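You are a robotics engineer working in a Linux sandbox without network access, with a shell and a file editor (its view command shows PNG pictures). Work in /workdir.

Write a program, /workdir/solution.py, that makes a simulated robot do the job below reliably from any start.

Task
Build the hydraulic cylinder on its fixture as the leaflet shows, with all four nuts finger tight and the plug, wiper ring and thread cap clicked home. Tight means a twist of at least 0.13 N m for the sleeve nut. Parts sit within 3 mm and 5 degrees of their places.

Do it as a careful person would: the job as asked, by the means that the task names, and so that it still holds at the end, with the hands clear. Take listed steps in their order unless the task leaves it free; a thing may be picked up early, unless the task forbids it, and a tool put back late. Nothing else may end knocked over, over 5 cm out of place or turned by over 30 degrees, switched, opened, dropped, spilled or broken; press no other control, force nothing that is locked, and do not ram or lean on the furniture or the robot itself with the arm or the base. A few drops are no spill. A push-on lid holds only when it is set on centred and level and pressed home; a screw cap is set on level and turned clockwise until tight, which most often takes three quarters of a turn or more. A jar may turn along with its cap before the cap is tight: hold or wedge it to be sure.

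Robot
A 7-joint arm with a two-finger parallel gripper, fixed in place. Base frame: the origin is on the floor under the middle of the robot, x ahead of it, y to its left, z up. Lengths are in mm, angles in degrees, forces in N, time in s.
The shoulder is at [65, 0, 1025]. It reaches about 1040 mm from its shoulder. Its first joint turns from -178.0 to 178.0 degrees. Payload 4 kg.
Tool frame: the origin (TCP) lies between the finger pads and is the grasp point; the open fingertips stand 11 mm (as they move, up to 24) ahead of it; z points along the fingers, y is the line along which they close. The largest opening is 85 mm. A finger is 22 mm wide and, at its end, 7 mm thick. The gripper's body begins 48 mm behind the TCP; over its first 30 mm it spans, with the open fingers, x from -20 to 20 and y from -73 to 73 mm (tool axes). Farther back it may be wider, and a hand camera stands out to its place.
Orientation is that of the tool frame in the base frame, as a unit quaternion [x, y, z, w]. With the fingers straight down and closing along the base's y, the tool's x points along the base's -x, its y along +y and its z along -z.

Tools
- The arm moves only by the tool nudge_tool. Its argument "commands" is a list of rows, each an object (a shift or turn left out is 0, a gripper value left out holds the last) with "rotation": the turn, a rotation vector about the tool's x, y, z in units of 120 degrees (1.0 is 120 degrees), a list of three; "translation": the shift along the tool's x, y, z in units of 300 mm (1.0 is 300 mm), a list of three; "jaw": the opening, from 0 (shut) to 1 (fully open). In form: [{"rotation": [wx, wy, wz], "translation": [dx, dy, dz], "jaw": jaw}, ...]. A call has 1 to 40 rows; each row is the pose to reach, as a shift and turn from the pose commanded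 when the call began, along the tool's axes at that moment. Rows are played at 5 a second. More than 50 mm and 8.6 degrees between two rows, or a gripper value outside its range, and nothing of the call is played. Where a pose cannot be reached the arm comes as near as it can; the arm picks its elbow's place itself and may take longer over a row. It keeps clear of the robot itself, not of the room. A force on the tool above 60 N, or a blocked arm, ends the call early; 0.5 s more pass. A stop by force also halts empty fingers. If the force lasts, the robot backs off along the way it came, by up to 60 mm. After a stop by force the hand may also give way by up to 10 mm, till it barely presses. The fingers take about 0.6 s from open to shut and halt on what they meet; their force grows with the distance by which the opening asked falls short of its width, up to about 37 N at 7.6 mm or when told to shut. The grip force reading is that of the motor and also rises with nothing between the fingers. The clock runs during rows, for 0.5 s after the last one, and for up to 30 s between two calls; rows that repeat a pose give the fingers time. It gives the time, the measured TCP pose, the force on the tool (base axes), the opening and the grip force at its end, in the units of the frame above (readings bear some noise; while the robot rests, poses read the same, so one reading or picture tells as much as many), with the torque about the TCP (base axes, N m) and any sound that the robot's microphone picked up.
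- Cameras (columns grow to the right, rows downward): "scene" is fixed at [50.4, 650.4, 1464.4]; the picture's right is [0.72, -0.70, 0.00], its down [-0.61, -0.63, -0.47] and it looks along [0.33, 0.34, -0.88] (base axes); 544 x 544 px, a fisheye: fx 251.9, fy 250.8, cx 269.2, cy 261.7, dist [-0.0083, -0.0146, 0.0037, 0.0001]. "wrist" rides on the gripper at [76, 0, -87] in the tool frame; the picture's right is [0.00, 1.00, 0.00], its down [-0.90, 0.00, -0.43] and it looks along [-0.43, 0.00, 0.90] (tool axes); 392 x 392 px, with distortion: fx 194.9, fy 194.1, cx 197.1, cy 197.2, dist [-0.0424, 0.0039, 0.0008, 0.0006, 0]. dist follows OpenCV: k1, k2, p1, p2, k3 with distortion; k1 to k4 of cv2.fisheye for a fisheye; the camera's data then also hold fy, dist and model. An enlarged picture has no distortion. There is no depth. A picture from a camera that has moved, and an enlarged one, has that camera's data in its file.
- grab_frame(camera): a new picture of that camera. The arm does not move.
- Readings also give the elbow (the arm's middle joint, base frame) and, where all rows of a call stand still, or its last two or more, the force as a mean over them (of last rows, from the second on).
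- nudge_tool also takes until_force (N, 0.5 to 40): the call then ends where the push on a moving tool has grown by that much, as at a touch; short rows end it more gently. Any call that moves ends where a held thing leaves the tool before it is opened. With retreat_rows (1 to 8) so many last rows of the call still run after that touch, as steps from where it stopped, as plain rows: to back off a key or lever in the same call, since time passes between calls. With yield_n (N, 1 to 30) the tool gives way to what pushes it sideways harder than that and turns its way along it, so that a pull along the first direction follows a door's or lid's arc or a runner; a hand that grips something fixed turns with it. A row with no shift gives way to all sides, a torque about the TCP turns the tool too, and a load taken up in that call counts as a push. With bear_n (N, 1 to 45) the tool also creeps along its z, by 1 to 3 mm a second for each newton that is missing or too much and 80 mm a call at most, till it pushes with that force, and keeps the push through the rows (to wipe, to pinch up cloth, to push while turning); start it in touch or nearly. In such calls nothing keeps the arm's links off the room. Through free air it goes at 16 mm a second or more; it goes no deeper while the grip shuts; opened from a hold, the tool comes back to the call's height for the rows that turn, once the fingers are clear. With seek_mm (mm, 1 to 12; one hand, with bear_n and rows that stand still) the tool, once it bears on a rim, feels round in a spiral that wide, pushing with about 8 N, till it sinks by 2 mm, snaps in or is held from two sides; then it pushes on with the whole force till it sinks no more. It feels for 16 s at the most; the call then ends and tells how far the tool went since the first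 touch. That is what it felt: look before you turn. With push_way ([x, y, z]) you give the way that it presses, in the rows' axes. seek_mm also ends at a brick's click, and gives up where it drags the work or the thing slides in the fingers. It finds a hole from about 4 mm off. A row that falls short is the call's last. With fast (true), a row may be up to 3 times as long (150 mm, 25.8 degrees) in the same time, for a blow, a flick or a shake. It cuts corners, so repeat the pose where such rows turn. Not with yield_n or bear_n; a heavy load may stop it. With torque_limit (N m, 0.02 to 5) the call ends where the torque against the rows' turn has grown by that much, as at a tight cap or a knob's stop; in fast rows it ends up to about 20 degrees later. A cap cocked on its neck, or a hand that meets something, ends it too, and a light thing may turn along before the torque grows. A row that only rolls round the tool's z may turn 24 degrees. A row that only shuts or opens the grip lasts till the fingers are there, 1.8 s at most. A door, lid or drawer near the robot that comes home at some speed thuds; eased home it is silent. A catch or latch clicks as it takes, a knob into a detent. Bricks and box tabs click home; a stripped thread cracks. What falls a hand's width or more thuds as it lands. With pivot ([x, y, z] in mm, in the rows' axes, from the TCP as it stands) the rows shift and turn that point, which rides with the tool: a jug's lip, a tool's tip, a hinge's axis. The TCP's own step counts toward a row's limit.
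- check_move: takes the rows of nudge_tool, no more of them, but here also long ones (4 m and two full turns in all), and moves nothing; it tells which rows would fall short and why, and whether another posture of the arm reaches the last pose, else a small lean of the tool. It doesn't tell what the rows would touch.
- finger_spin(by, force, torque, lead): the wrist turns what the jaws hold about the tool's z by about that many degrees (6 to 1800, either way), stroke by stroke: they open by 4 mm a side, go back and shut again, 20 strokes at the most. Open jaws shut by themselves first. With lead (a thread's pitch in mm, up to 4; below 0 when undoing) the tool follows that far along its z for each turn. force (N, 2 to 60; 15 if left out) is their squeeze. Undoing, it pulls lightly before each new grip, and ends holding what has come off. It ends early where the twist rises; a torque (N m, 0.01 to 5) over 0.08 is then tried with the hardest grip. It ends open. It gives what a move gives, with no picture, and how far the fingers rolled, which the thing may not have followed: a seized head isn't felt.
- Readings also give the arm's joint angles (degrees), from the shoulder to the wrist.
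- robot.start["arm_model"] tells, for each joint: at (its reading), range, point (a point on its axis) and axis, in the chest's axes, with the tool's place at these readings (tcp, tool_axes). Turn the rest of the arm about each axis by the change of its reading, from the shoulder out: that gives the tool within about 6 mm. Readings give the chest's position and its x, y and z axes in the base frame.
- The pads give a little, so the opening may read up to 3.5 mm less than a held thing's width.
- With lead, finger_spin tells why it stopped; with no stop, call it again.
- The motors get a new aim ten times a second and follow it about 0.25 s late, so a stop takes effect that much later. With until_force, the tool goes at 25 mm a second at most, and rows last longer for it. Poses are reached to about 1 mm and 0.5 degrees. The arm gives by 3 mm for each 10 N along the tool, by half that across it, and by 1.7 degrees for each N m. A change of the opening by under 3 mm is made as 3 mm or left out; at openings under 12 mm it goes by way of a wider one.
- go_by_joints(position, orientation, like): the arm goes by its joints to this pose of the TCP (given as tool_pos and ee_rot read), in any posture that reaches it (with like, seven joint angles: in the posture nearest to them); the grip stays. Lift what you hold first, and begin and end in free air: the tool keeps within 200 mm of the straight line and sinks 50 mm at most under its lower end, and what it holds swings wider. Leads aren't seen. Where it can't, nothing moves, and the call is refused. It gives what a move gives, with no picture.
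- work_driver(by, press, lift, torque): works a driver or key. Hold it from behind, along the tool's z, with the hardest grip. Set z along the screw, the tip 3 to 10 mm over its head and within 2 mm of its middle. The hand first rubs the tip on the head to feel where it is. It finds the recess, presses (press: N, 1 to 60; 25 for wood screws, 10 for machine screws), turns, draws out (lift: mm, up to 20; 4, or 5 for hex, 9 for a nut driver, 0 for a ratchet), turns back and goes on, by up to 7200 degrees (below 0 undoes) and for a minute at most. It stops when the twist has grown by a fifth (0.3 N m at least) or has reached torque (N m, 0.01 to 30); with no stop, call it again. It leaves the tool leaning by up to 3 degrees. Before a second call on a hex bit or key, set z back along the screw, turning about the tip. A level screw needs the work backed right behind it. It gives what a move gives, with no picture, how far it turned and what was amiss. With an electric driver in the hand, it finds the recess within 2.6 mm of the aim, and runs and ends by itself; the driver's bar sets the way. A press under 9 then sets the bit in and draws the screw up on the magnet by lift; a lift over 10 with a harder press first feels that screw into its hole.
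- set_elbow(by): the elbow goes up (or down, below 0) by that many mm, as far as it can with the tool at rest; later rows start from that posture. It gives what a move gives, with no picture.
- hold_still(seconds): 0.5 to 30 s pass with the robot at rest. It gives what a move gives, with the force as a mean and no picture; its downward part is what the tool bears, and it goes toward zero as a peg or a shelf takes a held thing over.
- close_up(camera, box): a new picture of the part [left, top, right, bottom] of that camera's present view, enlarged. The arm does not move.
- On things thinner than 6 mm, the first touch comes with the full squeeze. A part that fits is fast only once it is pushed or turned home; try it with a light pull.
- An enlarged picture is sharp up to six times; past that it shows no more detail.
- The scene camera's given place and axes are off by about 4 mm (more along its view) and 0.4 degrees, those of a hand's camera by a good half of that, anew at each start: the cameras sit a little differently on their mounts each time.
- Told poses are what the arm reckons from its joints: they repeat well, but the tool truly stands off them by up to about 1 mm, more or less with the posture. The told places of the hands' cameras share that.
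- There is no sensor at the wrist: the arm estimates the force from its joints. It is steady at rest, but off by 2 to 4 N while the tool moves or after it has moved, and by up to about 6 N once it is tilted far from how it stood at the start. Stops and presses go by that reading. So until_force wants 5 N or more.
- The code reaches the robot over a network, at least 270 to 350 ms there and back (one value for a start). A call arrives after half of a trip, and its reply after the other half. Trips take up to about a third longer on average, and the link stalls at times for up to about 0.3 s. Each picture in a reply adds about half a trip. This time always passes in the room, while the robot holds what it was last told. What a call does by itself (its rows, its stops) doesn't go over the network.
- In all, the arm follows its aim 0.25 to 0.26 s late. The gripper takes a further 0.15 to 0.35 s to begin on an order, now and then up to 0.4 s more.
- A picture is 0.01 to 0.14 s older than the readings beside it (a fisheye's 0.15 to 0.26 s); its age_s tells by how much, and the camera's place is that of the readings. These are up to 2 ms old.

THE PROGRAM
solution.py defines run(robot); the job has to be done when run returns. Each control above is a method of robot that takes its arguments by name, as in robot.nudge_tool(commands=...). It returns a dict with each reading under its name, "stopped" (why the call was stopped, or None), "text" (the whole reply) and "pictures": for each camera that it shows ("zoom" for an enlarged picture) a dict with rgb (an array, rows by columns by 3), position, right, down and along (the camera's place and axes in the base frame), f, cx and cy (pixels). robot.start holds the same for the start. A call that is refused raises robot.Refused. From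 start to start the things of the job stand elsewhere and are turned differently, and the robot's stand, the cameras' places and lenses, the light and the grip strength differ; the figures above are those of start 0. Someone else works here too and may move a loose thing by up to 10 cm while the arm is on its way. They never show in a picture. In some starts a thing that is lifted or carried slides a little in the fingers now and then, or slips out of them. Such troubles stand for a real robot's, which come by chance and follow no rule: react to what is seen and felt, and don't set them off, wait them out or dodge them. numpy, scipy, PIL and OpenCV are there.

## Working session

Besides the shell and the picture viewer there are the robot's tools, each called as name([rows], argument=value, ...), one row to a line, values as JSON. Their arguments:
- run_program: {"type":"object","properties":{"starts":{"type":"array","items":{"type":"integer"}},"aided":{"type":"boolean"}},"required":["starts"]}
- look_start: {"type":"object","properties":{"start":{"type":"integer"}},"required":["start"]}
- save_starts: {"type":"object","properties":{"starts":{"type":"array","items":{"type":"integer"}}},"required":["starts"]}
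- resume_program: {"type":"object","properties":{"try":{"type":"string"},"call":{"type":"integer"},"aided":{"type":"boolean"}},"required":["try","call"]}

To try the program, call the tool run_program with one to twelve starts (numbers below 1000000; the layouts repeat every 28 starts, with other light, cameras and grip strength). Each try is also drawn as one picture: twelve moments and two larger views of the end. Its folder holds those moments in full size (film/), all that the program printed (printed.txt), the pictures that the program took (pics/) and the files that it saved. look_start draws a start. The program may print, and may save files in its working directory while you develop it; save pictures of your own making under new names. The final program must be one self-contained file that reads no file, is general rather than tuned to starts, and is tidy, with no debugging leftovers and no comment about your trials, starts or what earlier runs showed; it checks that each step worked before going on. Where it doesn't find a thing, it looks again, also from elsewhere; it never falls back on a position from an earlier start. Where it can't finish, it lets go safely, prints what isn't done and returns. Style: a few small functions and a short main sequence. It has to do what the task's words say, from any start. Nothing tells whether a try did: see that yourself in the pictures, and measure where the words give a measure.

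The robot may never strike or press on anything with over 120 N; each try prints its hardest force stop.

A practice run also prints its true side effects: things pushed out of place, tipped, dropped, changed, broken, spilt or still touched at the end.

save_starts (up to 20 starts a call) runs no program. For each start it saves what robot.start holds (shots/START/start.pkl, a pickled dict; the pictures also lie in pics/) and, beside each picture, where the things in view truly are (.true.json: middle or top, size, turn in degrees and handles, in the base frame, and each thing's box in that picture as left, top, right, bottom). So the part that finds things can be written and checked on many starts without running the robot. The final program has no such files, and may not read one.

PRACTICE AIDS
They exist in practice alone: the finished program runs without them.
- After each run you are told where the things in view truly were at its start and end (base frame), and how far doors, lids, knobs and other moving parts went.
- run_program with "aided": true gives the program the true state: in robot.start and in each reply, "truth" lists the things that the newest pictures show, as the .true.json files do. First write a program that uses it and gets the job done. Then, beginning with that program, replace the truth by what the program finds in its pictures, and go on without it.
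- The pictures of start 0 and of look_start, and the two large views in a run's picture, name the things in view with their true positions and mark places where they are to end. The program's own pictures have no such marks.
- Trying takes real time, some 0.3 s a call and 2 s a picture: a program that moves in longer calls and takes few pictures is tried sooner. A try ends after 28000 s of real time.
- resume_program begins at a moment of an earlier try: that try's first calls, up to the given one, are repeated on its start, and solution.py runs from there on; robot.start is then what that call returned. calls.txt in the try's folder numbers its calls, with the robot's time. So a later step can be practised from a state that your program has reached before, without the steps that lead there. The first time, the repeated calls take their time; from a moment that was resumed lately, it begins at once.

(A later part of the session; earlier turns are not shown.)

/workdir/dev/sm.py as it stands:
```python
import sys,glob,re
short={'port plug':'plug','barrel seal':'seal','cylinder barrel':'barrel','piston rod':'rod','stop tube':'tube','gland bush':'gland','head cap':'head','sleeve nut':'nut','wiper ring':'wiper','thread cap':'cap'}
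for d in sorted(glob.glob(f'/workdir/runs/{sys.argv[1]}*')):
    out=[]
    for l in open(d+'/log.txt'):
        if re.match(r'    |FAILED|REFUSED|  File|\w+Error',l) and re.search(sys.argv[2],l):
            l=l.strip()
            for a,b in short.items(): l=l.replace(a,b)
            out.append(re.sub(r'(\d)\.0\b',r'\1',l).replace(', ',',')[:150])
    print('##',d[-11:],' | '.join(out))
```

run_program(starts=[121,112], aided=true)

```text
start 121: the program ran to its end; ended at 1487 s after 431 calls; force stops 0; side effects: none; picture: runs/039_start121/film.png
truly, at the start (base frame, mm): barrel seal middle [186.0, 560.0, 754.0], turned -67.0 degrees; cylinder barrel middle [61.0, 562.0, 775.0], turned -77.0 degrees; piston rod middle [317.0, 329.0, 808.0], turned 114.0 degrees; stop tube middle [408.0, 542.0, 751.0], turned 80.0 degrees; gland bush middle [297.0, 684.0, 749.0], turned -1.0 degrees; head cap middle [531.0, 143.0, 754.0], turned -39.0 degrees; sleeve nut middle [275.0, 374.0, 750.0], turned 116.0 degrees; sleeve nut middle [361.0, 194.0, 750.0], turned -104.0 degrees; sleeve nut middle [223.0, 357.0, 750.0], turned -90.0 degrees; sleeve nut middle [429.0, 259.0, 750.0], turned -102.0 degrees; wiper ring middle [580.0, 419.0, 745.0], turned -94.0 degrees; port plug middle [580.0, 272.0, 750.0], turned -51.0 degrees; thread cap middle [507.0, 345.0, 749.0], turned 0.0 degrees
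truly, at the end (base frame, mm): cylinder barrel middle [354.0, 439.0, 812.0], turned -123.0 degrees; piston rod middle [354.0, 439.0, 852.0], turned 106.0 degrees; head cap middle [354.0, 439.0, 870.0], turned -45.0 degrees; sleeve nut middle [354.0, 396.0, 882.0], turned -8.0 degrees; sleeve nut middle [311.0, 438.0, 882.0], turned 142.0 degrees; sleeve nut middle [354.0, 481.0, 882.0], turned 58.0 degrees; sleeve nut middle [396.0, 438.0, 882.0], turned 76.0 degrees; wiper ring middle [354.0, 439.0, 889.0], turned -60.0 degrees; port plug middle [412.0, 380.0, 779.0], turned -36.0 degrees; thread cap middle [354.0, 439.0, 916.0], turned 4.0 degrees; seal rest middle [186.0, 560.0, 746.0], turned -67.0 degrees; cylinder leaflet middle [569.0, 706.0, 873.0], turned -38.0 degrees
The cylinder is built.

start 112: the program ran to its end; ended at 1532 s after 446 calls; force stops 0; side effects: none; picture: runs/039_start112/film.png
truly, at the start (base frame, mm): barrel seal middle [330.0, 515.0, 754.0], turned -65.0 degrees; cylinder barrel middle [332.0, 683.0, 775.0], turned 36.0 degrees; piston rod middle [197.0, 617.0, 808.0], turned 124.0 degrees; stop tube middle [255.0, 545.0, 751.0], turned 169.0 degrees; gland bush middle [372.0, 759.0, 749.0], turned 56.0 degrees; head cap middle [598.0, 245.0, 754.0], turned -108.0 degrees; sleeve nut middle [448.0, 356.0, 750.0], turned 174.0 degrees; sleeve nut middle [507.0, 283.0, 750.0], turned 103.0 degrees; sleeve nut middle [718.0, 238.0, 750.0], turned -11.0 degrees; sleeve nut middle [346.0, 320.0, 750.0], turned 151.0 degrees; wiper ring middle [415.0, 508.0, 745.0], turned -113.0 degrees; port plug middle [736.0, 301.0, 750.0], turned 11.0 degrees; thread cap middle [461.0, 203.0, 749.0], turned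 43.0 degrees; seal rest middle [330.0, 515.0, 746.0], turned -65.0 degrees
truly, at the end (base frame, mm): cylinder barrel middle [495.0, 439.0, 812.0], turned 11.0 degrees; piston rod middle [495.0, 439.0, 852.0], turned 90.0 degrees; head cap middle [495.0, 439.0, 870.0], turned -45.0 degrees; sleeve nut middle [452.0, 439.0, 882.0], turned 82.0 degrees; sleeve nut middle [495.0, 481.0, 882.0], turned 0.0 degrees; sleeve nut middle [537.0, 439.0, 882.0], turned -162.0 degrees; sleeve nut middle [495.0, 396.0, 882.0], turned -7.0 degrees; wiper ring middle [495.0, 439.0, 889.0], turned -158.0 degrees; port plug middle [553.0, 381.0, 779.0], turned 22.0 degrees; thread cap middle [495.0, 439.0, 916.0], turned 58.0 degrees; seal rest middle [330.0, 515.0, 746.0], turned -65.0 degrees; cylinder leaflet middle [706.0, 630.0, 873.0], turned -34.0 degrees
The cylinder is built.
```

```bash
cd /workdir && cp dev/final_v2.py solution.py; python3 dev/sm.py 039 'FAIL|LOST|SHORT|pressed|sought|tight|Error' | cut -c1-1500; grep -n -iE 'above 60|force on|blocked' runs/039*/log.txt | cut -c1-400
```

```text
## 39_start112 pressed plug 24.6 -0.3 True | pressed seal 16.1 0.1 False | pressed gland 14 -0.1 False | tight True 281 0.25 | tight True 170 0.23 | tight True 266 0.25 | tight True 264 0.25 | tight True 1 0.25 | tight True 21 0.25 | tight True 2 0.25 | tight True 2 0.25 | pressed wiper 20.6 0 True | pressed cap 22 -0.7 True
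## 39_start121 sought plug [81.9,0.3,28.2] | pressed plug 13 -0 True | pressed seal 19.7 0.5 False | pressed gland 14.3 0.4 False | tight True 326 0.25 | tight True 233 0.25 | tight True 269 0.25 | tight True 274 0.25 | tight True 1 0.25 | tight True 11 0.25 | tight True 2 0.25 | tight True 2 0.25 | pressed wiper 27.6 0.7 False | pressed wiper 25.6 0 True | sought cap [0.5,0.1,167.9] | pressed cap 25.8 -0.7 True
runs/039_start112/log.txt:20:19 46.9 nudge_ move<shift<measure_fixture<__init__<_binit {'commands': 11, 'until_force': 8, 'd': [-0.0, -0.0, 16.0], 'jaw': -1.0} p[494.9, 439.0, 808.0] yaw45.3 z[0. 0.] F[-0.4, -0.8, 1.7] T[0.23, 0.15, -0.13] g0.0/30.3 j[52, 55, 14, 65, -13, 62, 8] stopped in row 8: the force on the tool changed by as much as was asked; the commanded pose now lies on the row's line, 
runs/039_start112/log.txt:52:46 117.9 nudge_ move<shift<put_down<fetch<set_on {'commands': 19, 'until_force': 6, 'd': [-3.9, -0.0, 27.7], 'jaw': -1.0} p[345.9, 415.4, 774.8] yaw55.6 z[4.5 6.6] F[0.0, -1.1, 0.9] T[0.34, 0.05, 0.0] g18.9/37.5 j[57, 42, 3, 103, -4, 27, 4] stopped in row 17: the force on the tool changed by as much as was asked; the commanded pose now lies on the row's line, as far al
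runs/039_start112/log.txt:76:64 149.9 nudge_ lower<insert<set_on<fit_part<build {'commands': 14, 'until_force': 7, 'd': [0.0, -0.0, 17.4], 'jaw': -1.0} p[552.5, 380.5, 803.8] yaw45.3 z[0. 0.] F[-1.4, -1.2, 0.3] T[0.37, 0.02, -0.13] g18.9/37.8 j[40, 55, 6, 63, -6, 62, 11] stopped in row 14: the force on the tool changed by as much as was asked; the commanded pose now lies on the row's line, as far 
runs/039_start112/log.txt:82:69 161.7 nudge_ move<shift<press<fit_part<build {'commands': 18, 'until_force': 6, 'd': [-0.0, 0.0, 26.0], 'jaw': -1.0} p[553.7, 381.6, 814.0] yaw45.3 z[-0.   0.1] F[-0.1, -0.5, 1.6] T[0.16, 0.27, -0.1] g0.0/27.0 j[40, 55, 5, 62, -5, 63, 11] stopped in row 16: the force on the tool changed by as much as was asked; the commanded pose now lies on the row's line, as far a
runs/039_start112/log.txt:113:93 203.8 nudge_ lower<insert<set_on<fit_part<build {'commands': 9, 'until_force': 7, 'd': [0.1, -0.0, 11.5], 'jaw': -1.0} p[509.0, 423.4, 808.3] yaw45.0 z[-0.1 -0.3] F[0.6, -0.4, 2.0] T[0.03, 0.29, 0.01] g7.1/37.7 j[45, 54, 5, 64, -4, 62, 4] stopped in row 8: the force on the tool changed by as much as was asked; the commanded pose now lies on the row's line, as far a
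runs/039_start112/log.txt:119:98 214.2 nudge_ move<shift<press<fit_part<build {'commands': 18, 'until_force': 6, 'd': [0.0, 0.0, 26.0], 'jaw': -1.0} p[494.6, 439.2, 808.8] yaw45.1 z[-0.1  0.1] F[-0.5, -0.6, 1.6] T[0.11, 0.14, -0.02] g40.3/0.3 j[47, 54, 4, 64, -4, 62, 2] stopped in row 10: the force on the tool changed by as much as was asked; the commanded pose now lies on the row's line, as far a
runs/039_start112/log.txt:146:120 256.7 nudge_ move<shift<put_down<fetch<set_on {'commands': 19, 'until_force': 6, 'd': [-3.9, 0.0, 27.7], 'jaw': -1.0} p[409.6, 268.7, 806.6] yaw37.7 z[6.4 5.1] F[-0.5, -1.2, -1.5] T[0.28, 0.19, -0.07] g48.7/38.3 j[40, 33, 4, 115, -6, 24, 6] stopped in row 17: the force on the tool changed by as much as was asked; the commanded pose now lies on the row's line, as f
runs/039_start112/log.txt:170:138 293.5 nudge_ lower<insert<set_on<fit_part<build {'commands': 14, 'until_force': 7, 'd': [-0.1, -0.0, 17.7], 'jaw': -1.0} p[495.3, 438.6, 844.1] yaw45.0 z[0.1 0.3] F[0.7, -0.5, -2.4] T[0.32, 0.29, -0.07] g48.0/38.4 j[47, 52, 5, 63, -4, 65, 3] stopped in row 14: the force on the tool changed by as much as was asked; the commanded pose now lies on the row's line, as 
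runs/039_start112/log.txt:197:157 336.4 nudge_ lower<insert<set_on<fit_part<build {'commands': 26, 'until_force': 7, 'd': [0.5, 0.2, 71.6], 'jaw': -1.0} p[495.0, 439.0, 899.6] yaw44.8 z[-0.6 -0.3] F[1.4, -0.7, -1.7] T[0.29, 0.32, 0.02] g16.1/37.8 j[46, 49, 3, 57, -2, 74, 1] stopped in row 26: the force on the tool changed by as much as was asked; the commanded pose now lies on the row's line, as f
runs/039_start112/log.txt:246:192 405.0 nudge_ move<shift<put_down<fetch<set_on {'commands': 19, 'until_force': 6, 'd': [-11.4, -0.0, 25.6], 'jaw': -1.0} p[238.7, 602.3, 769.2] yaw73.7 z[ 6.6 22.2] F[0.3, -0.6, 1.6] T[0.18, 0.2, -0.09] g48.7/38.0 j[72, 48, -2, 95, 7, 13, -6] stopped in row 17: the force on the tool changed by as much as was asked; the commanded pose now lies on the row's line, as 
runs/039_start112/log.txt:276:215 452.0 nudge_ move<shift<press<fit_part<build {'commands': 18, 'until_force': 6, 'd': [0.0, 0.0, 26.0], 'jaw': -1.0} p[495.1, 438.7, 882.0] yaw45.3 z[-0.3 -0.1] F[-1.1, -1.0, 1.6] T[0.17, 0.05, -0.21] g22.0/0.1 j[45, 50, 0, 59, 0, 71, 0] stopped in row 15: the force on the tool changed by as much as was asked; the commanded pose now lies on the row's line, as far a
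runs/039_start112/log.txt:305:237 496.3 nudge_ lower<insert<set_on<fit_part<build {'commands': 29, 'until_force': 7, 'd': [-0.2, 0.2, 74.4], 'jaw': -1.0} p[495.5, 439.3, 897.7] yaw90.0 z[-0.2  0.2] F[-0.5, -0.7, -0.5] T[0.27, 0.07, -0.05] g26.7/38.1 j[42, 50, -8, 58, 6, 73, 41] stopped in row 28: the force on the tool changed by as much as was asked; the commanded pose now lies on the row's line, 
runs/039_start112/log.txt:332:256 528.9 nudge_ lower<insert<set_on<fit_part<build {'commands': 8, 'until_force': 7, 'd': [0.0, -0.1, 9.5], 'jaw': -1.0} p[536.6, 438.2, 912.7] yaw44.9 z[ 0.2 -0.3] F[0.1, 0.1, 1.5] T[0.1, 0.28, -0.15] g16.7/37.8 j[44, 53, 3, 46, -2, 80, 3] stopped in row 5: the force on the tool changed by as much as was asked; the commanded pose now lies on the row's line, as far a
runs/039_start112/log.txt:357:275 694.6 nudge_ move<shift<put_down<fetch<set_on {'commands': 19, 'until_force': 6, 'd': [-11.4, 0.0, 25.6], 'jaw': -1.0} p[246.4, 603.2, 771.9] yaw133.1 z[-15.9  16.9] F[0.5, -1.0, 1.9] T[0.11, 0.01, -0.26] g18.9/38.2 j[52, 57, -18, 76, -11, 41, 80] stopped in row 17: the force on the tool changed by as much as was asked; the commanded pose now lies on the row's lin
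runs/039_start112/log.txt:381:293 728.8 nudge_ lower<insert<set_on<fit_part<build {'commands': 8, 'until_force': 7, 'd': [0.0, 0.0, 10.3], 'jaw': -1.0} p[452.2, 438.5, 912.1] yaw44.8 z[-0.1 -0. ] F[0.5, 0.0, 1.8] T[0.16, 0.21, -0.17] g16.7/37.6 j[54, 44, 12, 66, -9, 71, 3] stopped in row 8: the force on the tool changed by as much as was asked; the commanded pose now lies on the row's line, as far
runs/039_start112/log.txt:410:314 889.6 nudge_ lower<insert<set_on<fit_part<build {'commands': 10, 'until_force': 7, 'd': [-0.0, 0.0, 12.1], 'jaw': -1.0} p[494.9, 396.2, 912.6] yaw45.2 z[-0.1  0.2] F[0.6, -0.3, 1.1] T[0.28, 0.2, -0.17] g16.7/37.5 j[37, 44, -10, 65, 7, 70, -2] stopped in row 10: the force on the tool changed by as much as was asked; the commanded pose now lies on the row's line, as
runs/039_start112/log.txt:439:335 1050.6 nudge_ lower<insert<set_on<fit_part<build {'commands': 8, 'until_force': 7, 'd': [-0.0, -0.0, 9.3], 'jaw': -1.0} p[494.7, 481.1, 912.7] yaw44.9 z[ 0.1 -0.1] F[1.6, 0.4, 1.1] T[0.09, 0.31, -0.16] g16.7/38.0 j[45, 54, -9, 46, 7, 80, -6] stopped in row 7: the force on the tool changed by as much as was asked; the commanded pose now lies on the row's line, as f
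runs/039_start112/log.txt:540:404 1460.5 nudge_ lower<insert<set_on<fit_part<build {'commands': 21, 'until_force': 7, 'd': [0.1, 0.1, 45.2], 'jaw': -1.0} p[495.3, 439.8, 911.1] yaw45.0 z[-0.1 -0. ] F[1.4, -2.5, 2.4] T[0.18, 0.37, -0.2] g25.7/37.6 j[42, 49, -7, 56, 6, 75, -3] stopped in row 21: the force on the tool changed by as much as was asked; the commanded pose now lies on the row's line, as 
runs/039_start112/log.txt:546:409 1470.6 nudge_ move<shift<press<fit_part<build {'commands': 18, 'until_force': 6, 'd': [-0.0, 0.0, 26.0], 'jaw': -1.0} p[494.9, 438.6, 919.3] yaw45.0 z[-0.1 -0. ] F[1.3, -0.3, 2.7] T[0.16, 0.25, -0.13] g18.9/0.0 j[42, 48, -7, 56, 6, 76, -3] stopped in row 14: the force on the tool changed by as much as was asked; the commanded pose now lies on the row's line, as fa
runs/039_start112/log.txt:576:432 1508.2 nudge_ lower<insert<set_on<fit_part<build {'commands': 16, 'until_force': 7, 'd': [-0.0, 0.0, 23.1], 'jaw': -1.0} p[494.5, 439.4, 937.6] yaw45.2 z[0.1 0.1] F[0.4, -0.1, 2.2] T[0.06, 0.08, -0.15] g17.7/38.0 j[42, 48, -9, 54, 6, 78, -4] stopped in row 15: the force on the tool changed by as much as was asked; the commanded pose now lies on the row's line, as 
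runs/039_start112/log.txt:582:437 1518.8 nudge_ move<shift<press<fit_part<build {'commands': 18, 'until_force': 6, 'd': [0.1, 0.0, 26.0], 'jaw': -1.0} p[495.1, 438.3, 950.6] yaw45.2 z[-0.3 -0.2] F[2.1, -0.2, 1.1] T[0.2, 0.39, -0.19] g0.0/27.8 j[42, 48, -9, 52, 6, 81, -3] stopped in row 16: the force on the tool changed by as much as was asked; the commanded pose now lies on the row's line, as far 
runs/039_start121/log.txt:20:19 48.1 nudge_ move<shift<measure_fixture<__init__<_binit {'commands': 11, 'until_force': 8, 'd': [-0.0, 0.0, 16.0], 'jaw': -1.0} p[354.3, 438.8, 808.6] yaw44.9 z[-0.   0.1] F[0.2, 0.2, 1.6] T[-0.01, 0.04, 0.1] g0.0/34.5 j[75, 47, 33, 88, -30, 54, 13] stopped in row 9: the force on the tool changed by as much as was asked; the commanded pose now lies on the row's line,
runs/039_start121/log.txt:59:51 116.1 nudge_ lower<insert<set_on<fit_part<build {'commands': 14, 'until_force': 7, 'd': [0.0, 0.0, 17.8], 'jaw': -1.0} p[412.5, 381.6, 810.3] yaw44.8 z[0.1 0. ] F[0.5, -0.5, 0.8] T[0.11, 0.05, 0.2] g18.7/42.9 j[55, 43, 13, 90, -12, 48, 8] stopped in row 8: the force on the tool changed by as much as was asked; the commanded pose now lies on the row's line, as far al
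runs/039_start121/log.txt:69:58 136.9 nudge_ move<shift<press<fit_part<build {'commands': 18, 'until_force': 6, 'd': [-0.0, 0.0, 26.0], 'jaw': -1.0} p[412.3, 380.7, 813.8] yaw44.8 z[0.  0.3] F[1.5, -1.3, 3.2] T[0.18, 0.39, 0.18] g0.0/33.2 j[54, 43, 12, 90, -11, 48, 7] stopped in row 15: the force on the tool changed by as much as was asked; the commanded pose now lies on the row's line, as far alo
runs/039_start121/log.txt:96:78 171.5 nudge_ lower<insert<set_on<fit_part<build {'commands': 9, 'until_force': 7, 'd': [-0.0, -0.0, 11.5], 'jaw': -1.0} p[368.3, 424.2, 809.0] yaw45.0 z[ 0.2 -0.2] F[0.5, 0.2, 1.9] T[-0.19, -0.03, 0.09] g7.0/42.6 j[60, 44, 10, 89, -9, 48, -2] stopped in row 9: the force on the tool changed by as much as was asked; the commanded pose now lies on the row's line, as fa
runs/039_start121/log.txt:102:83 181.5 nudge_ move<shift<press<fit_part<build {'commands': 18, 'until_force': 6, 'd': [0.0, 0.1, 26.0], 'jaw': -1.0} p[354.1, 439.0, 809.3] yaw45.0 z[-0.   0.1] F[0.8, -0.9, 2.2] T[0.15, 0.12, 0.07] g40.2/0.3 j[62, 44, 10, 88, -9, 49, -4] stopped in row 10: the force on the tool changed by as much as was asked; the commanded pose now lies on the row's line, as far a
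runs/039_start121/log.txt:134:108 221.7 nudge_ lower<insert<set_on<fit_part<build {'commands': 15, 'until_force': 7, 'd': [-0.0, 0.0, 18.3], 'jaw': -1.0} p[354.2, 439.1, 844.6] yaw45.2 z[0.2 0.2] F[-0.8, -0.9, -0.4] T[0.09, -0.07, 0.16] g48.0/42.6 j[61, 41, 8, 86, -7, 53, -5] stopped in row 13: the force on the tool changed by as much as was asked; the commanded pose now lies on the row's line, as
runs/039_start121/log.txt:161:127 271.8 nudge_ lower<insert<set_on<fit_part<build {'commands': 28, 'until_force': 7, 'd': [0.1, 0.3, 73.7], 'jaw': -1.0} p[354.0, 439.0, 901.4] yaw44.8 z[-0.1  0.1] F[-1.0, 0.3, -0.8] T[-0.11, -0.17, 0.01] g16.0/42.5 j[61, 37, 9, 82, -6, 62, -6] stopped in row 26: the force on the tool changed by as much as was asked; the commanded pose now lies on the row's line, a
runs/039_start121/log.txt:210:162 341.8 nudge_ move<shift<put_down<fetch<set_on {'commands': 19, 'until_force': 6, 'd': [-3.9, 0.0, 27.7], 'jaw': -1.0} p[184.2, 437.6, 770.3] yaw74.1 z[2.1 7.7] F[-0.2, -2.2, -0.5] T[0.16, -0.27, 0.04] g48.4/42.6 j[74, 39, 0, 113, -1, 20, 1] stopped in row 17: the force on the tool changed by as much as was asked; the commanded pose now lies on the row's line, as f
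runs/039_start121/log.txt:240:185 386.8 nudge_ move<shift<press<fit_part<build {'commands': 18, 'until_force': 6, 'd': [0.0, 0.0, 26.0], 'jaw': -1.0} p[354.2, 439.1, 884.2] yaw44.8 z[-0.1 -0. ] F[-0.6, -0.6, 1.1] T[0.11, -0.24, 0.18] g21.4/0.1 j[61, 38, 8, 83, -6, 59, -7] stopped in row 14: the force on the tool changed by as much as was asked; the commanded pose now lies on the row's line, as far
runs/039_start121/log.txt:269:207 430.3 nudge_ lower<insert<set_on<fit_part<build {'commands': 29, 'until_force': 7, 'd': [0.2, -0.1, 75.2], 'jaw': -1.0} p[353.9, 438.7, 898.4] yaw14.9 z[-0.2 -0. ] F[-1.0, -0.1, 0.4] T[-0.02, -0.26, 0.12] g28.1/42.6 j[64, 37, 14, 82, -10, 62, -33] stopped in row 27: the force on the tool changed by as much as was asked; the commanded pose now lies on the row's lin
runs/039_start121/log.txt:296:226 460.9 nudge_ lower<insert<set_on<fit_part<build {'commands': 9, 'until_force': 7, 'd': [-0.0, -0.0, 11.6], 'jaw': -1.0} p[396.3, 439.1, 913.5] yaw45.0 z[0.3 0.1] F[-0.6, 0.8, 1.9] T[-0.23, -0.23, 0.06] g16.8/42.9 j[58, 39, 10, 75, -6, 66, -2] stopped in row 9: the force on the tool changed by as much as was asked; the commanded pose now lies on the row's line, as 
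runs/039_start121/log.txt:325:247 621.3 nudge_ lower<insert<set_on<fit_part<build {'commands': 10, 'until_force': 7, 'd': [0.0, -0.1, 12.4], 'jaw': -1.0} p[311.1, 438.4, 913.9] yaw45.0 z[-0.  -0.3] F[-0.2, -0.4, 1.4] T[0.16, 0.01, 0.05] g16.8/43.3 j[53, 34, -11, 85, 7, 62, -21] stopped in row 8: the force on the tool changed by as much as was asked; the commanded pose now lies on the row's line, a
runs/039_start121/log.txt:349:265 789.6 nudge_ move<shift<put_down<fetch<set_on {'commands': 19, 'until_force': 6, 'd': [-14.9, -0.0, 23.7], 'jaw': -1.0} p[498.2, 214.5, 770.3] yaw-64.9 z[ 12.8 -27.7] F[-0.8, 0.9, 3.3] T[0.03, 0.05, 0.07] g17.2/43.6 j[59, 54, 25, 92, 15, 48, -118] stopped in row 17: the force on the tool changed by as much as was asked; the commanded pose now lies on the row's lin
runs/039_start121/log.txt:373:283 821.7 nudge_ lower<insert<set_on<fit_part<build {'commands': 9, 'until_force': 7, 'd': [-0.0, 0.0, 11.5], 'jaw': -1.0} p[353.9, 396.2, 913.4] yaw45.1 z[-0.   0.1] F[0.6, 0.0, 2.2] T[-0.09, -0.13, 0.11] g16.8/42.8 j[42, 33, -18, 88, 11, 60, -18] stopped in row 8: the force on the tool changed by as much as was asked; the commanded pose now lies on the row's line, a
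runs/039_start121/log.txt:402:304 986.3 nudge_ lower<insert<set_on<fit_part<build {'commands': 10, 'until_force': 7, 'd': [0.0, 0.1, 12.0], 'jaw': -1.0} p[354.1, 481.3, 913.5] yaw44.9 z[-0.4  0.1] F[-0.4, 1.4, 1.1] T[-0.23, -0.2, 0.23] g16.8/42.8 j[60, 41, 4, 72, -3, 68, -11] stopped in row 9: the force on the tool changed by as much as was asked; the commanded pose now lies on the row's line, as 
runs/039_start121/log.txt:507:376 1389.9 nudge_ lower<insert<set_on<fit_part<build {'commands': 20, 'until_force': 7, 'd': [0.1, 0.0, 44.8], 'jaw': -1.0} p[354.0, 438.6, 911.2] yaw45.0 z[-0.1 -0. ] F[-0.2, 0.7, 2.6] T[-0.07, 0.02, 0.07] g25.4/42.8 j[53, 36, -5, 81, 3, 63, -14] stopped in row 20: the force on the tool changed by as much as was asked; the commanded pose now lies on the row's line, a
runs/039_start121/log.txt:513:381 1400.4 nudge_ move<shift<press<fit_part<build {'commands': 18, 'until_force': 6, 'd': [0.0, 0.0, 26.0], 'jaw': -1.0} p[353.7, 439.1, 920.2] yaw45.0 z[-0.1 -0. ] F[-1.4, -1.9, 2.5] T[0.26, -0.28, 0.0] g17.9/0.0 j[53, 36, -5, 80, 3, 64, -14] stopped in row 16: the force on the tool changed by as much as was asked; the commanded pose now lies on the row's line, as fa
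runs/039_start121/log.txt:524:391 1417.8 nudge_ move<shift<press<fit_part<build {'commands': 18, 'until_force': 6, 'd': [0.0, 0.0, 26.0], 'jaw': -1.0} p[354.0, 439.4, 920.0] yaw-45.2 z[0.1 0.2] F[-0.6, -1.4, 3.3] T[0.11, -0.05, 0.03] g17.9/0.2 j[65, 36, 15, 81, -10, 64, -94] stopped in row 15: the force on the tool changed by as much as was asked; the commanded pose now lies on the row's line, as 
runs/039_start121/log.txt:555:415 1454.1 nudge_ lower<insert<set_on<fit_part<build {'commands': 16, 'until_force': 7, 'd': [0.0, 0.1, 22.7], 'jaw': -1.0} p[353.3, 438.5, 948.2] yaw45.0 z[-0.1  0.1] F[-0.1, 0.6, -0.4] T[-0.02, -0.16, -0.05] g17.6/42.9 j[53, 34, -5, 77, 3, 69, -13] stopped in row 7: the force on the tool changed by as much as was asked; the commanded pose now lies on the row's line,
runs/039_start121/log.txt:565:422 1474.0 nudge_ move<shift<press<fit_part<build {'commands': 18, 'until_force': 6, 'd': [-0.0, 0.0, 26.0], 'jaw': -1.0} p[354.0, 439.1, 951.1] yaw45.0 z[-0.   0.1] F[-0.2, -1.2, 2.9] T[0.08, -0.14, -0.16] g0.0/32.5 j[53, 34, -6, 77, 3, 69, -14] stopped in row 17: the force on the tool changed by as much as was asked; the commanded pose now lies on the row's line, as
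```

```bash
cd /workdir && cmp solution.py dev/final_v2.py && echo same && wc -l solution.py
```

```text
same
1346 solution.py
```

run_program(starts=[141,142,143,144,145,146])

```text
start 141: the program ran to its end; ended at 1576 s after 456 calls; force stops 0; side effects: none; picture: runs/040_start141/film.png
truly, at the start (base frame, mm): barrel seal middle [302.0, 387.0, 754.0], turned -64.0 degrees; cylinder barrel middle [298.0, 620.0, 775.0], turned 49.0 degrees; piston rod middle [180.0, 656.0, 808.0], turned 162.0 degrees; stop tube middle [411.0, 261.0, 751.0], turned -26.0 degrees; gland bush middle [485.0, 592.0, 749.0], turned 24.0 degrees; head cap middle [617.0, 527.0, 754.0], turned 13.0 degrees; sleeve nut middle [700.0, 251.0, 750.0], turned -61.0 degrees; sleeve nut middle [422.0, 520.0, 750.0], turned -94.0 degrees; sleeve nut middle [582.0, 187.0, 750.0], turned -148.0 degrees; wiper ring middle [755.0, 376.0, 745.0], turned -150.0 degrees; port plug middle [608.0, 328.0, 750.0], turned -85.0 degrees; thread cap middle [609.0, 238.0, 749.0], turned 151.0 degrees; seal rest middle [302.0, 387.0, 746.0], turned -64.0 degrees
truly, at the end (base frame, mm): cylinder barrel middle [495.0, 439.0, 812.0], turned 17.0 degrees; piston rod middle [495.0, 439.0, 852.0], turned 121.0 degrees; head cap middle [495.0, 439.0, 870.0], turned 45.0 degrees; sleeve nut middle [495.0, 396.0, 882.0], turned 172.0 degrees; sleeve nut middle [537.0, 439.0, 882.0], turned 132.0 degrees; sleeve nut middle [495.0, 481.0, 882.0], turned 3.0 degrees; sleeve nut middle [452.0, 439.0, 882.0], turned 149.0 degrees; wiper ring middle [495.0, 439.0, 889.0], turned -143.0 degrees; port plug middle [553.0, 381.0, 779.0], turned -70.0 degrees; thread cap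 middle [495.0, 439.0, 916.0], turned 167.0 degrees; seal rest middle [302.0, 387.0, 746.0], turned -64.0 degrees; cylinder leaflet middle [775.0, 616.0, 873.0], turned -45.0 degrees
the sleeve nut is not where it was; trying again
The cylinder is built.

start 142: the program ran to its end; ended at 1491 s after 444 calls; force stops 0; side effects: none; picture: runs/040_start142/film.png
truly, at the start (base frame, mm): barrel seal middle [224.0, 595.0, 754.0], turned -41.0 degrees; cylinder barrel middle [227.0, 389.0, 775.0], turned -119.0 degrees; piston rod middle [46.0, 696.0, 808.0], turned -25.0 degrees; stop tube middle [378.0, 582.0, 751.0], turned 92.0 degrees; gland bush middle [297.0, 646.0, 749.0], turned -123.0 degrees; head cap middle [448.0, 312.0, 754.0], turned -104.0 degrees; sleeve nut middle [442.0, 574.0, 750.0], turned 48.0 degrees; sleeve nut middle [455.0, 185.0, 750.0], turned 172.0 degrees; sleeve nut middle [287.0, 324.0, 750.0], turned 94.0 degrees; sleeve nut middle [467.0, 483.0, 750.0], turned -29.0 degrees; wiper ring middle [518.0, 193.0, 745.0], turned 52.0 degrees; port plug middle [520.0, 449.0, 750.0], turned -17.0 degrees; thread cap middle [529.0, 390.0, 749.0], turned -17.0 degrees; cylinder leaflet middle [513.0, 688.0, 873.0], turned -43.0 degrees
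truly, at the end (base frame, mm): cylinder barrel middle [318.0, 474.0, 812.0], turned -166.0 degrees; piston rod middle [318.0, 474.0, 852.0], turned -62.0 degrees; head cap middle [319.0, 474.0, 870.0], turned -135.0 degrees; sleeve nut middle [276.0, 474.0, 882.0], turned -151.0 degrees; sleeve nut middle [361.0, 474.0, 882.0], turned 13.0 degrees; sleeve nut middle [318.0, 431.0, 882.0], turned -6.0 degrees; sleeve nut middle [318.0, 516.0, 882.0], turned 122.0 degrees; wiper ring middle [318.0, 474.0, 889.0], turned -158.0 degrees; port plug middle [376.0, 416.0, 779.0], turned -16.0 degrees; thread cap middle [529.0, 390.0, 749.0], turned -17.0 degrees; seal rest middle [224.0, 595.0, 746.0], turned -41.0 degrees; cylinder leaflet middle [513.0, 688.0, 873.0], turned -43.0 degrees
the sleeve nut slipped out; trying again
the wiper ring slipped out; trying again
Stopped: the wiper ring does not go home. Not done: wiper ring, thread cap.

start 143: the program ran to its end; ended at 1548 s after 460 calls; force stops 0; side effects: none; picture: runs/040_start143/film.png
truly, at the start (base frame, mm): barrel seal middle [292.0, 383.0, 754.0], turned -69.0 degrees; cylinder barrel middle [126.0, 710.0, 775.0], turned -129.0 degrees; piston rod middle [125.0, 503.0, 808.0], turned 140.0 degrees; stop tube middle [219.0, 784.0, 751.0], turned -110.0 degrees; gland bush middle [351.0, 677.0, 749.0], turned -107.0 degrees; head cap middle [469.0, 578.0, 754.0], turned 163.0 degrees; sleeve nut middle [444.0, 235.0, 750.0], turned 26.0 degrees; sleeve nut middle [694.0, 318.0, 750.0], turned -58.0 degrees; sleeve nut middle [608.0, 466.0, 750.0], turned -122.0 degrees; sleeve nut middle [677.0, 236.0, 750.0], turned -118.0 degrees; wiper ring middle [554.0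, 504.0, 745.0], turned 20.0 degrees; port plug middle [712.0, 409.0, 750.0], turned 167.0 degrees; thread cap middle [391.0, 316.0, 749.0], turned 2.0 degrees
truly, at the end (base frame, mm): cylinder barrel middle [424.0, 439.0, 812.0], turned -175.0 degrees; piston rod middle [424.0, 439.0, 852.0], turned 109.0 degrees; head cap middle [424.0, 439.0, 870.0], turned 134.0 degrees; sleeve nut middle [424.0, 481.0, 882.0], turned -122.0 degrees; sleeve nut middle [382.0, 439.0, 882.0], turned -155.0 degrees; sleeve nut middle [424.0, 396.0, 882.0], turned 114.0 degrees; sleeve nut middle [467.0, 439.0, 882.0], turned 73.0 degrees; wiper ring middle [424.0, 439.0, 889.0], turned 18.0 degrees; port plug middle [482.0, 381.0, 779.0], turned 179.0 degrees; thread cap middle [424.0, 439.0, 916.0], turned 107.0 degrees; seal rest middle [292.0, 383.0, 746.0], turned -69.0 degrees; cylinder leaflet middle [650.0, 703.0, 873.0], turned -45.0 degrees
the stop tube slipped out; trying again
The cylinder is built.

start 144: the program ran to its end; ended at 1560 s after 469 calls; force stops 0; side effects: none; picture: runs/040_start144/film.png
truly, at the start (base frame, mm): barrel seal middle [244.0, 552.0, 754.0], turned -31.0 degrees; cylinder barrel middle [444.0, 602.0, 775.0], turned -40.0 degrees; piston rod middle [259.0, 706.0, 808.0], turned 133.0 degrees; stop tube middle [325.0, 396.0, 751.0], turned -29.0 degrees; gland bush middle [72.0, 611.0, 749.0], turned -14.0 degrees; head cap middle [776.0, 337.0, 754.0], turned -114.0 degrees; sleeve nut middle [588.0, 371.0, 750.0], turned 16.0 degrees; sleeve nut middle [557.0, 291.0, 750.0], turned 174.0 degrees; sleeve nut middle [613.0, 55.0, 750.0], turned -59.0 degrees; sleeve nut middle [377.0, 319.0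, 750.0], turned 50.0 degrees; wiper ring middle [747.0, 193.0, 745.0], turned 98.0 degrees; port plug middle [555.0, 527.0, 750.0], turned 85.0 degrees; thread cap middle [584.0, 425.0, 749.0], turned 115.0 degrees; seal rest middle [244.0, 552.0, 746.0], turned -31.0 degrees
truly, at the end (base frame, mm): piston rod middle [424.0, 439.0, 852.0], turned 97.0 degrees; head cap middle [424.0, 439.0, 870.0], turned -135.0 degrees; sleeve nut middle [424.0, 396.0, 882.0], turned -130.0 degrees; sleeve nut middle [382.0, 439.0, 882.0], turned 84.0 degrees; sleeve nut middle [467.0, 439.0, 882.0], turned -166.0 degrees; sleeve nut middle [424.0, 481.0, 882.0], turned 0.0 degrees; wiper ring middle [424.0, 439.0, 889.0], turned 125.0 degrees; port plug middle [482.0, 381.0, 779.0], turned 88.0 degrees; thread cap middle [424.0, 439.0, 916.0], turned 115.0 degrees; seal rest middle [244.0, 552.0, 746.0], turned -31.0 degrees; cylinder leaflet middle [658.0, 655.0, 873.0], turned -51.0 degrees
the sleeve nut is not where it was; trying again
The cylinder is built.

start 145: the program ran to its end; ended at 1447 s after 419 calls; force stops 0; side effects: none; picture: runs/040_start145/film.png
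truly, at the start (base frame, mm): barrel seal middle [197.0, 505.0, 754.0], turned -33.0 degrees; cylinder barrel middle [391.0, 778.0, 775.0], turned -26.0 degrees; piston rod middle [387.0, 585.0, 808.0], turned -75.0 degrees; stop tube middle [292.0, 652.0, 751.0], turned 30.0 degrees; gland bush middle [333.0, 383.0, 749.0], turned -163.0 degrees; head cap middle [741.0, 214.0, 754.0], turned -155.0 degrees; sleeve nut middle [433.0, 204.0, 750.0], turned -17.0 degrees; sleeve nut middle [294.0, 452.0, 750.0], turned -24.0 degrees; sleeve nut middle [585.0, 439.0, 750.0], turned 23.0 degrees; sleeve nut middle [505.0, 105.0, 750.0], turned 34.0 degrees; wiper ring middle [524.0, 156.0, 745.0], turned 53.0 degrees; port plug middle [372.0, 257.0, 750.0], turned -144.0 degrees; thread cap middle [511.0, 308.0, 749.0], turned 150.0 degrees
truly, at the end (base frame, mm): cylinder barrel middle [424.0, 439.0, 812.0], turned -58.0 degrees; piston rod middle [424.0, 439.0, 852.0], turned -89.0 degrees; head cap middle [424.0, 439.0, 870.0], turned -135.0 degrees; sleeve nut middle [382.0, 439.0, 882.0], turned -92.0 degrees; sleeve nut middle [424.0, 481.0, 882.0], turned 107.0 degrees; sleeve nut middle [424.0, 396.0, 882.0], turned -127.0 degrees; sleeve nut middle [467.0, 439.0, 882.0], turned -107.0 degrees; wiper ring middle [424.0, 439.0, 889.0], turned 82.0 degrees; port plug middle [482.0, 381.0, 779.0], turned -146.0 degrees; thread cap middle [424.0, 439.0, 916.0], turned 167.0 degrees; cylinder leaflet middle [668.0, 618.0, 873.0], turned -62.0 degrees; seal rest middle [197.0, 505.0, 746.0], turned -33.0 degrees
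the cylinder barrel slipped out; trying again
the head cap slipped out; trying again
The cylinder is built.

start 146: the program ran to its end; ended at 1614 s after 461 calls; force stops 0; side effects: none; picture: runs/040_start146/film.png
truly, at the start (base frame, mm): barrel seal middle [215.0, 470.0, 754.0], turned -39.0 degrees; cylinder barrel middle [253.0, 385.0, 775.0], turned -65.0 degrees; piston rod middle [71.0, 594.0, 808.0], turned -39.0 degrees; stop tube middle [164.0, 397.0, 751.0], turned 47.0 degrees; gland bush middle [170.0, 629.0, 749.0], turned 9.0 degrees; head cap middle [291.0, 572.0, 754.0], turned -35.0 degrees; sleeve nut middle [273.0, 306.0, 750.0], turned -47.0 degrees; sleeve nut middle [537.0, 173.0, 750.0], turned 54.0 degrees; sleeve nut middle [459.0, 218.0, 750.0], turned -149.0 degrees; sleeve nut middle [650.0, 391.0, 750.0], turned 104.0 degrees; wiper ring middle [362.0, 206.0, 745.0], turned -86.0 degrees; port plug middle [513.0, 471.0, 750.0], turned -24.0 degrees; thread cap middle [493.0, 242.0, 749.0], turned -169.0 degrees; seal rest middle [215.0, 470.0, 746.0], turned -39.0 degrees
truly, at the end (base frame, mm): piston rod middle [389.0, 403.0, 852.0], turned 5.0 degrees; head cap middle [389.0, 403.0, 870.0], turned -46.0 degrees; sleeve nut middle [389.0, 445.0, 882.0], turned 116.0 degrees; sleeve nut middle [389.0, 361.0, 882.0], turned -75.0 degrees; sleeve nut middle [346.0, 403.0, 882.0], turned 135.0 degrees; sleeve nut middle [431.0, 403.0, 882.0], turned -46.0 degrees; wiper ring middle [389.0, 403.0, 889.0], turned -72.0 degrees; port plug middle [447.0, 345.0, 779.0], turned -25.0 degrees; thread cap middle [389.0, 403.0, 916.0], turned -154.0 degrees; seal rest middle [214.0, 469.0, 746.0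], turned -39.0 degrees; cylinder leaflet middle [683.0, 557.0, 873.0], turned -49.0 degrees
the piston rod slipped out; trying again
the piston rod slipped out; trying again
The cylinder is built.
```

```bash
cd /workdir && ls runs/040_start142 && cat runs/040_start142/printed.txt && tail -n 60 runs/040_start142/calls.txt | cut -c1-220 && ls src && wc -l src/*
```

```text
calls.txt
film
film.png
pics
printed.txt
solution.py
the sleeve nut slipped out; trying again
the wiper ring slipped out; trying again
Stopped: the wiper ring does not go home. Not done: wiper ring, thread cap.
385 1391.5 s nudge_tool
386 1392.7 s nudge_tool
387 1394.1 s nudge_tool
388 1398.1 s nudge_tool
389 1399.2 s nudge_tool
390 1403.3 s nudge_tool
391 1404.5 s nudge_tool
392 1405.8 s nudge_tool
393 1407.0 s nudge_tool
394 1408.2 s nudge_tool
395 1409.5 s nudge_tool
396 1410.7 s nudge_tool
397 1412.6 s nudge_tool
398 1413.9 s nudge_tool
399 1415.5 s nudge_tool
400 1419.5 s nudge_tool
401 1420.5 s nudge_tool
402 1424.6 s nudge_tool
403 1425.8 s nudge_tool
404 1427.1 s nudge_tool
405 1428.3 s nudge_tool
406 1429.5 s nudge_tool
407 1430.8 s nudge_tool
408 1432.0 s nudge_tool
409 1433.2 s nudge_tool
410 1435.1 s nudge_tool
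411 1436.3 s nudge_tool
412 1437.5 s nudge_tool
413 1439.0 s nudge_tool
414 1443.0 s nudge_tool
415 1444.0 s nudge_tool
416 1448.3 s nudge_tool
417 1449.6 s nudge_tool
418 1450.8 s nudge_tool
419 1452.1 s nudge_tool
420 1453.3 s nudge_tool
421 1454.5 s nudge_tool
422 1455.8 s nudge_tool
423 1457.0 s nudge_tool
424 1458.2 s nudge_tool
425 1459.5 s nudge_tool
426 1460.7 s nudge_tool
427 1461.9 s nudge_tool
428 1463.8 s nudge_tool
429 1467.4 s nudge_tool
430 1468.4 s nudge_tool
431 1472.5 s nudge_tool
432 1473.8 s nudge_tool
433 1475.0 s nudge_tool
434 1476.2 s nudge_tool
435 1477.5 s nudge_tool
436 1478.7 s nudge_tool
437 1479.9 s nudge_tool
438 1481.2 s nudge_tool
439 1482.4 s nudge_tool
440 1483.6 s nudge_tool
441 1484.8 s nudge_tool
442 1486.1 s nudge_tool
443 1487.9 s nudge_tool
444 1491.2 s nudge_tool
a_geometry.py
b_vision.py
c_arm.py
d_find.py
d_parts.py
e_bench.py
f_handle.py
g_build.py
  242 src/a_geometry.py
  141 src/b_vision.py
  183 src/c_arm.py
   88 src/d_find.py
   88 src/d_parts.py
  131 src/e_bench.py
  252 src/f_handle.py
  240 src/g_build.py
 1365 total
```

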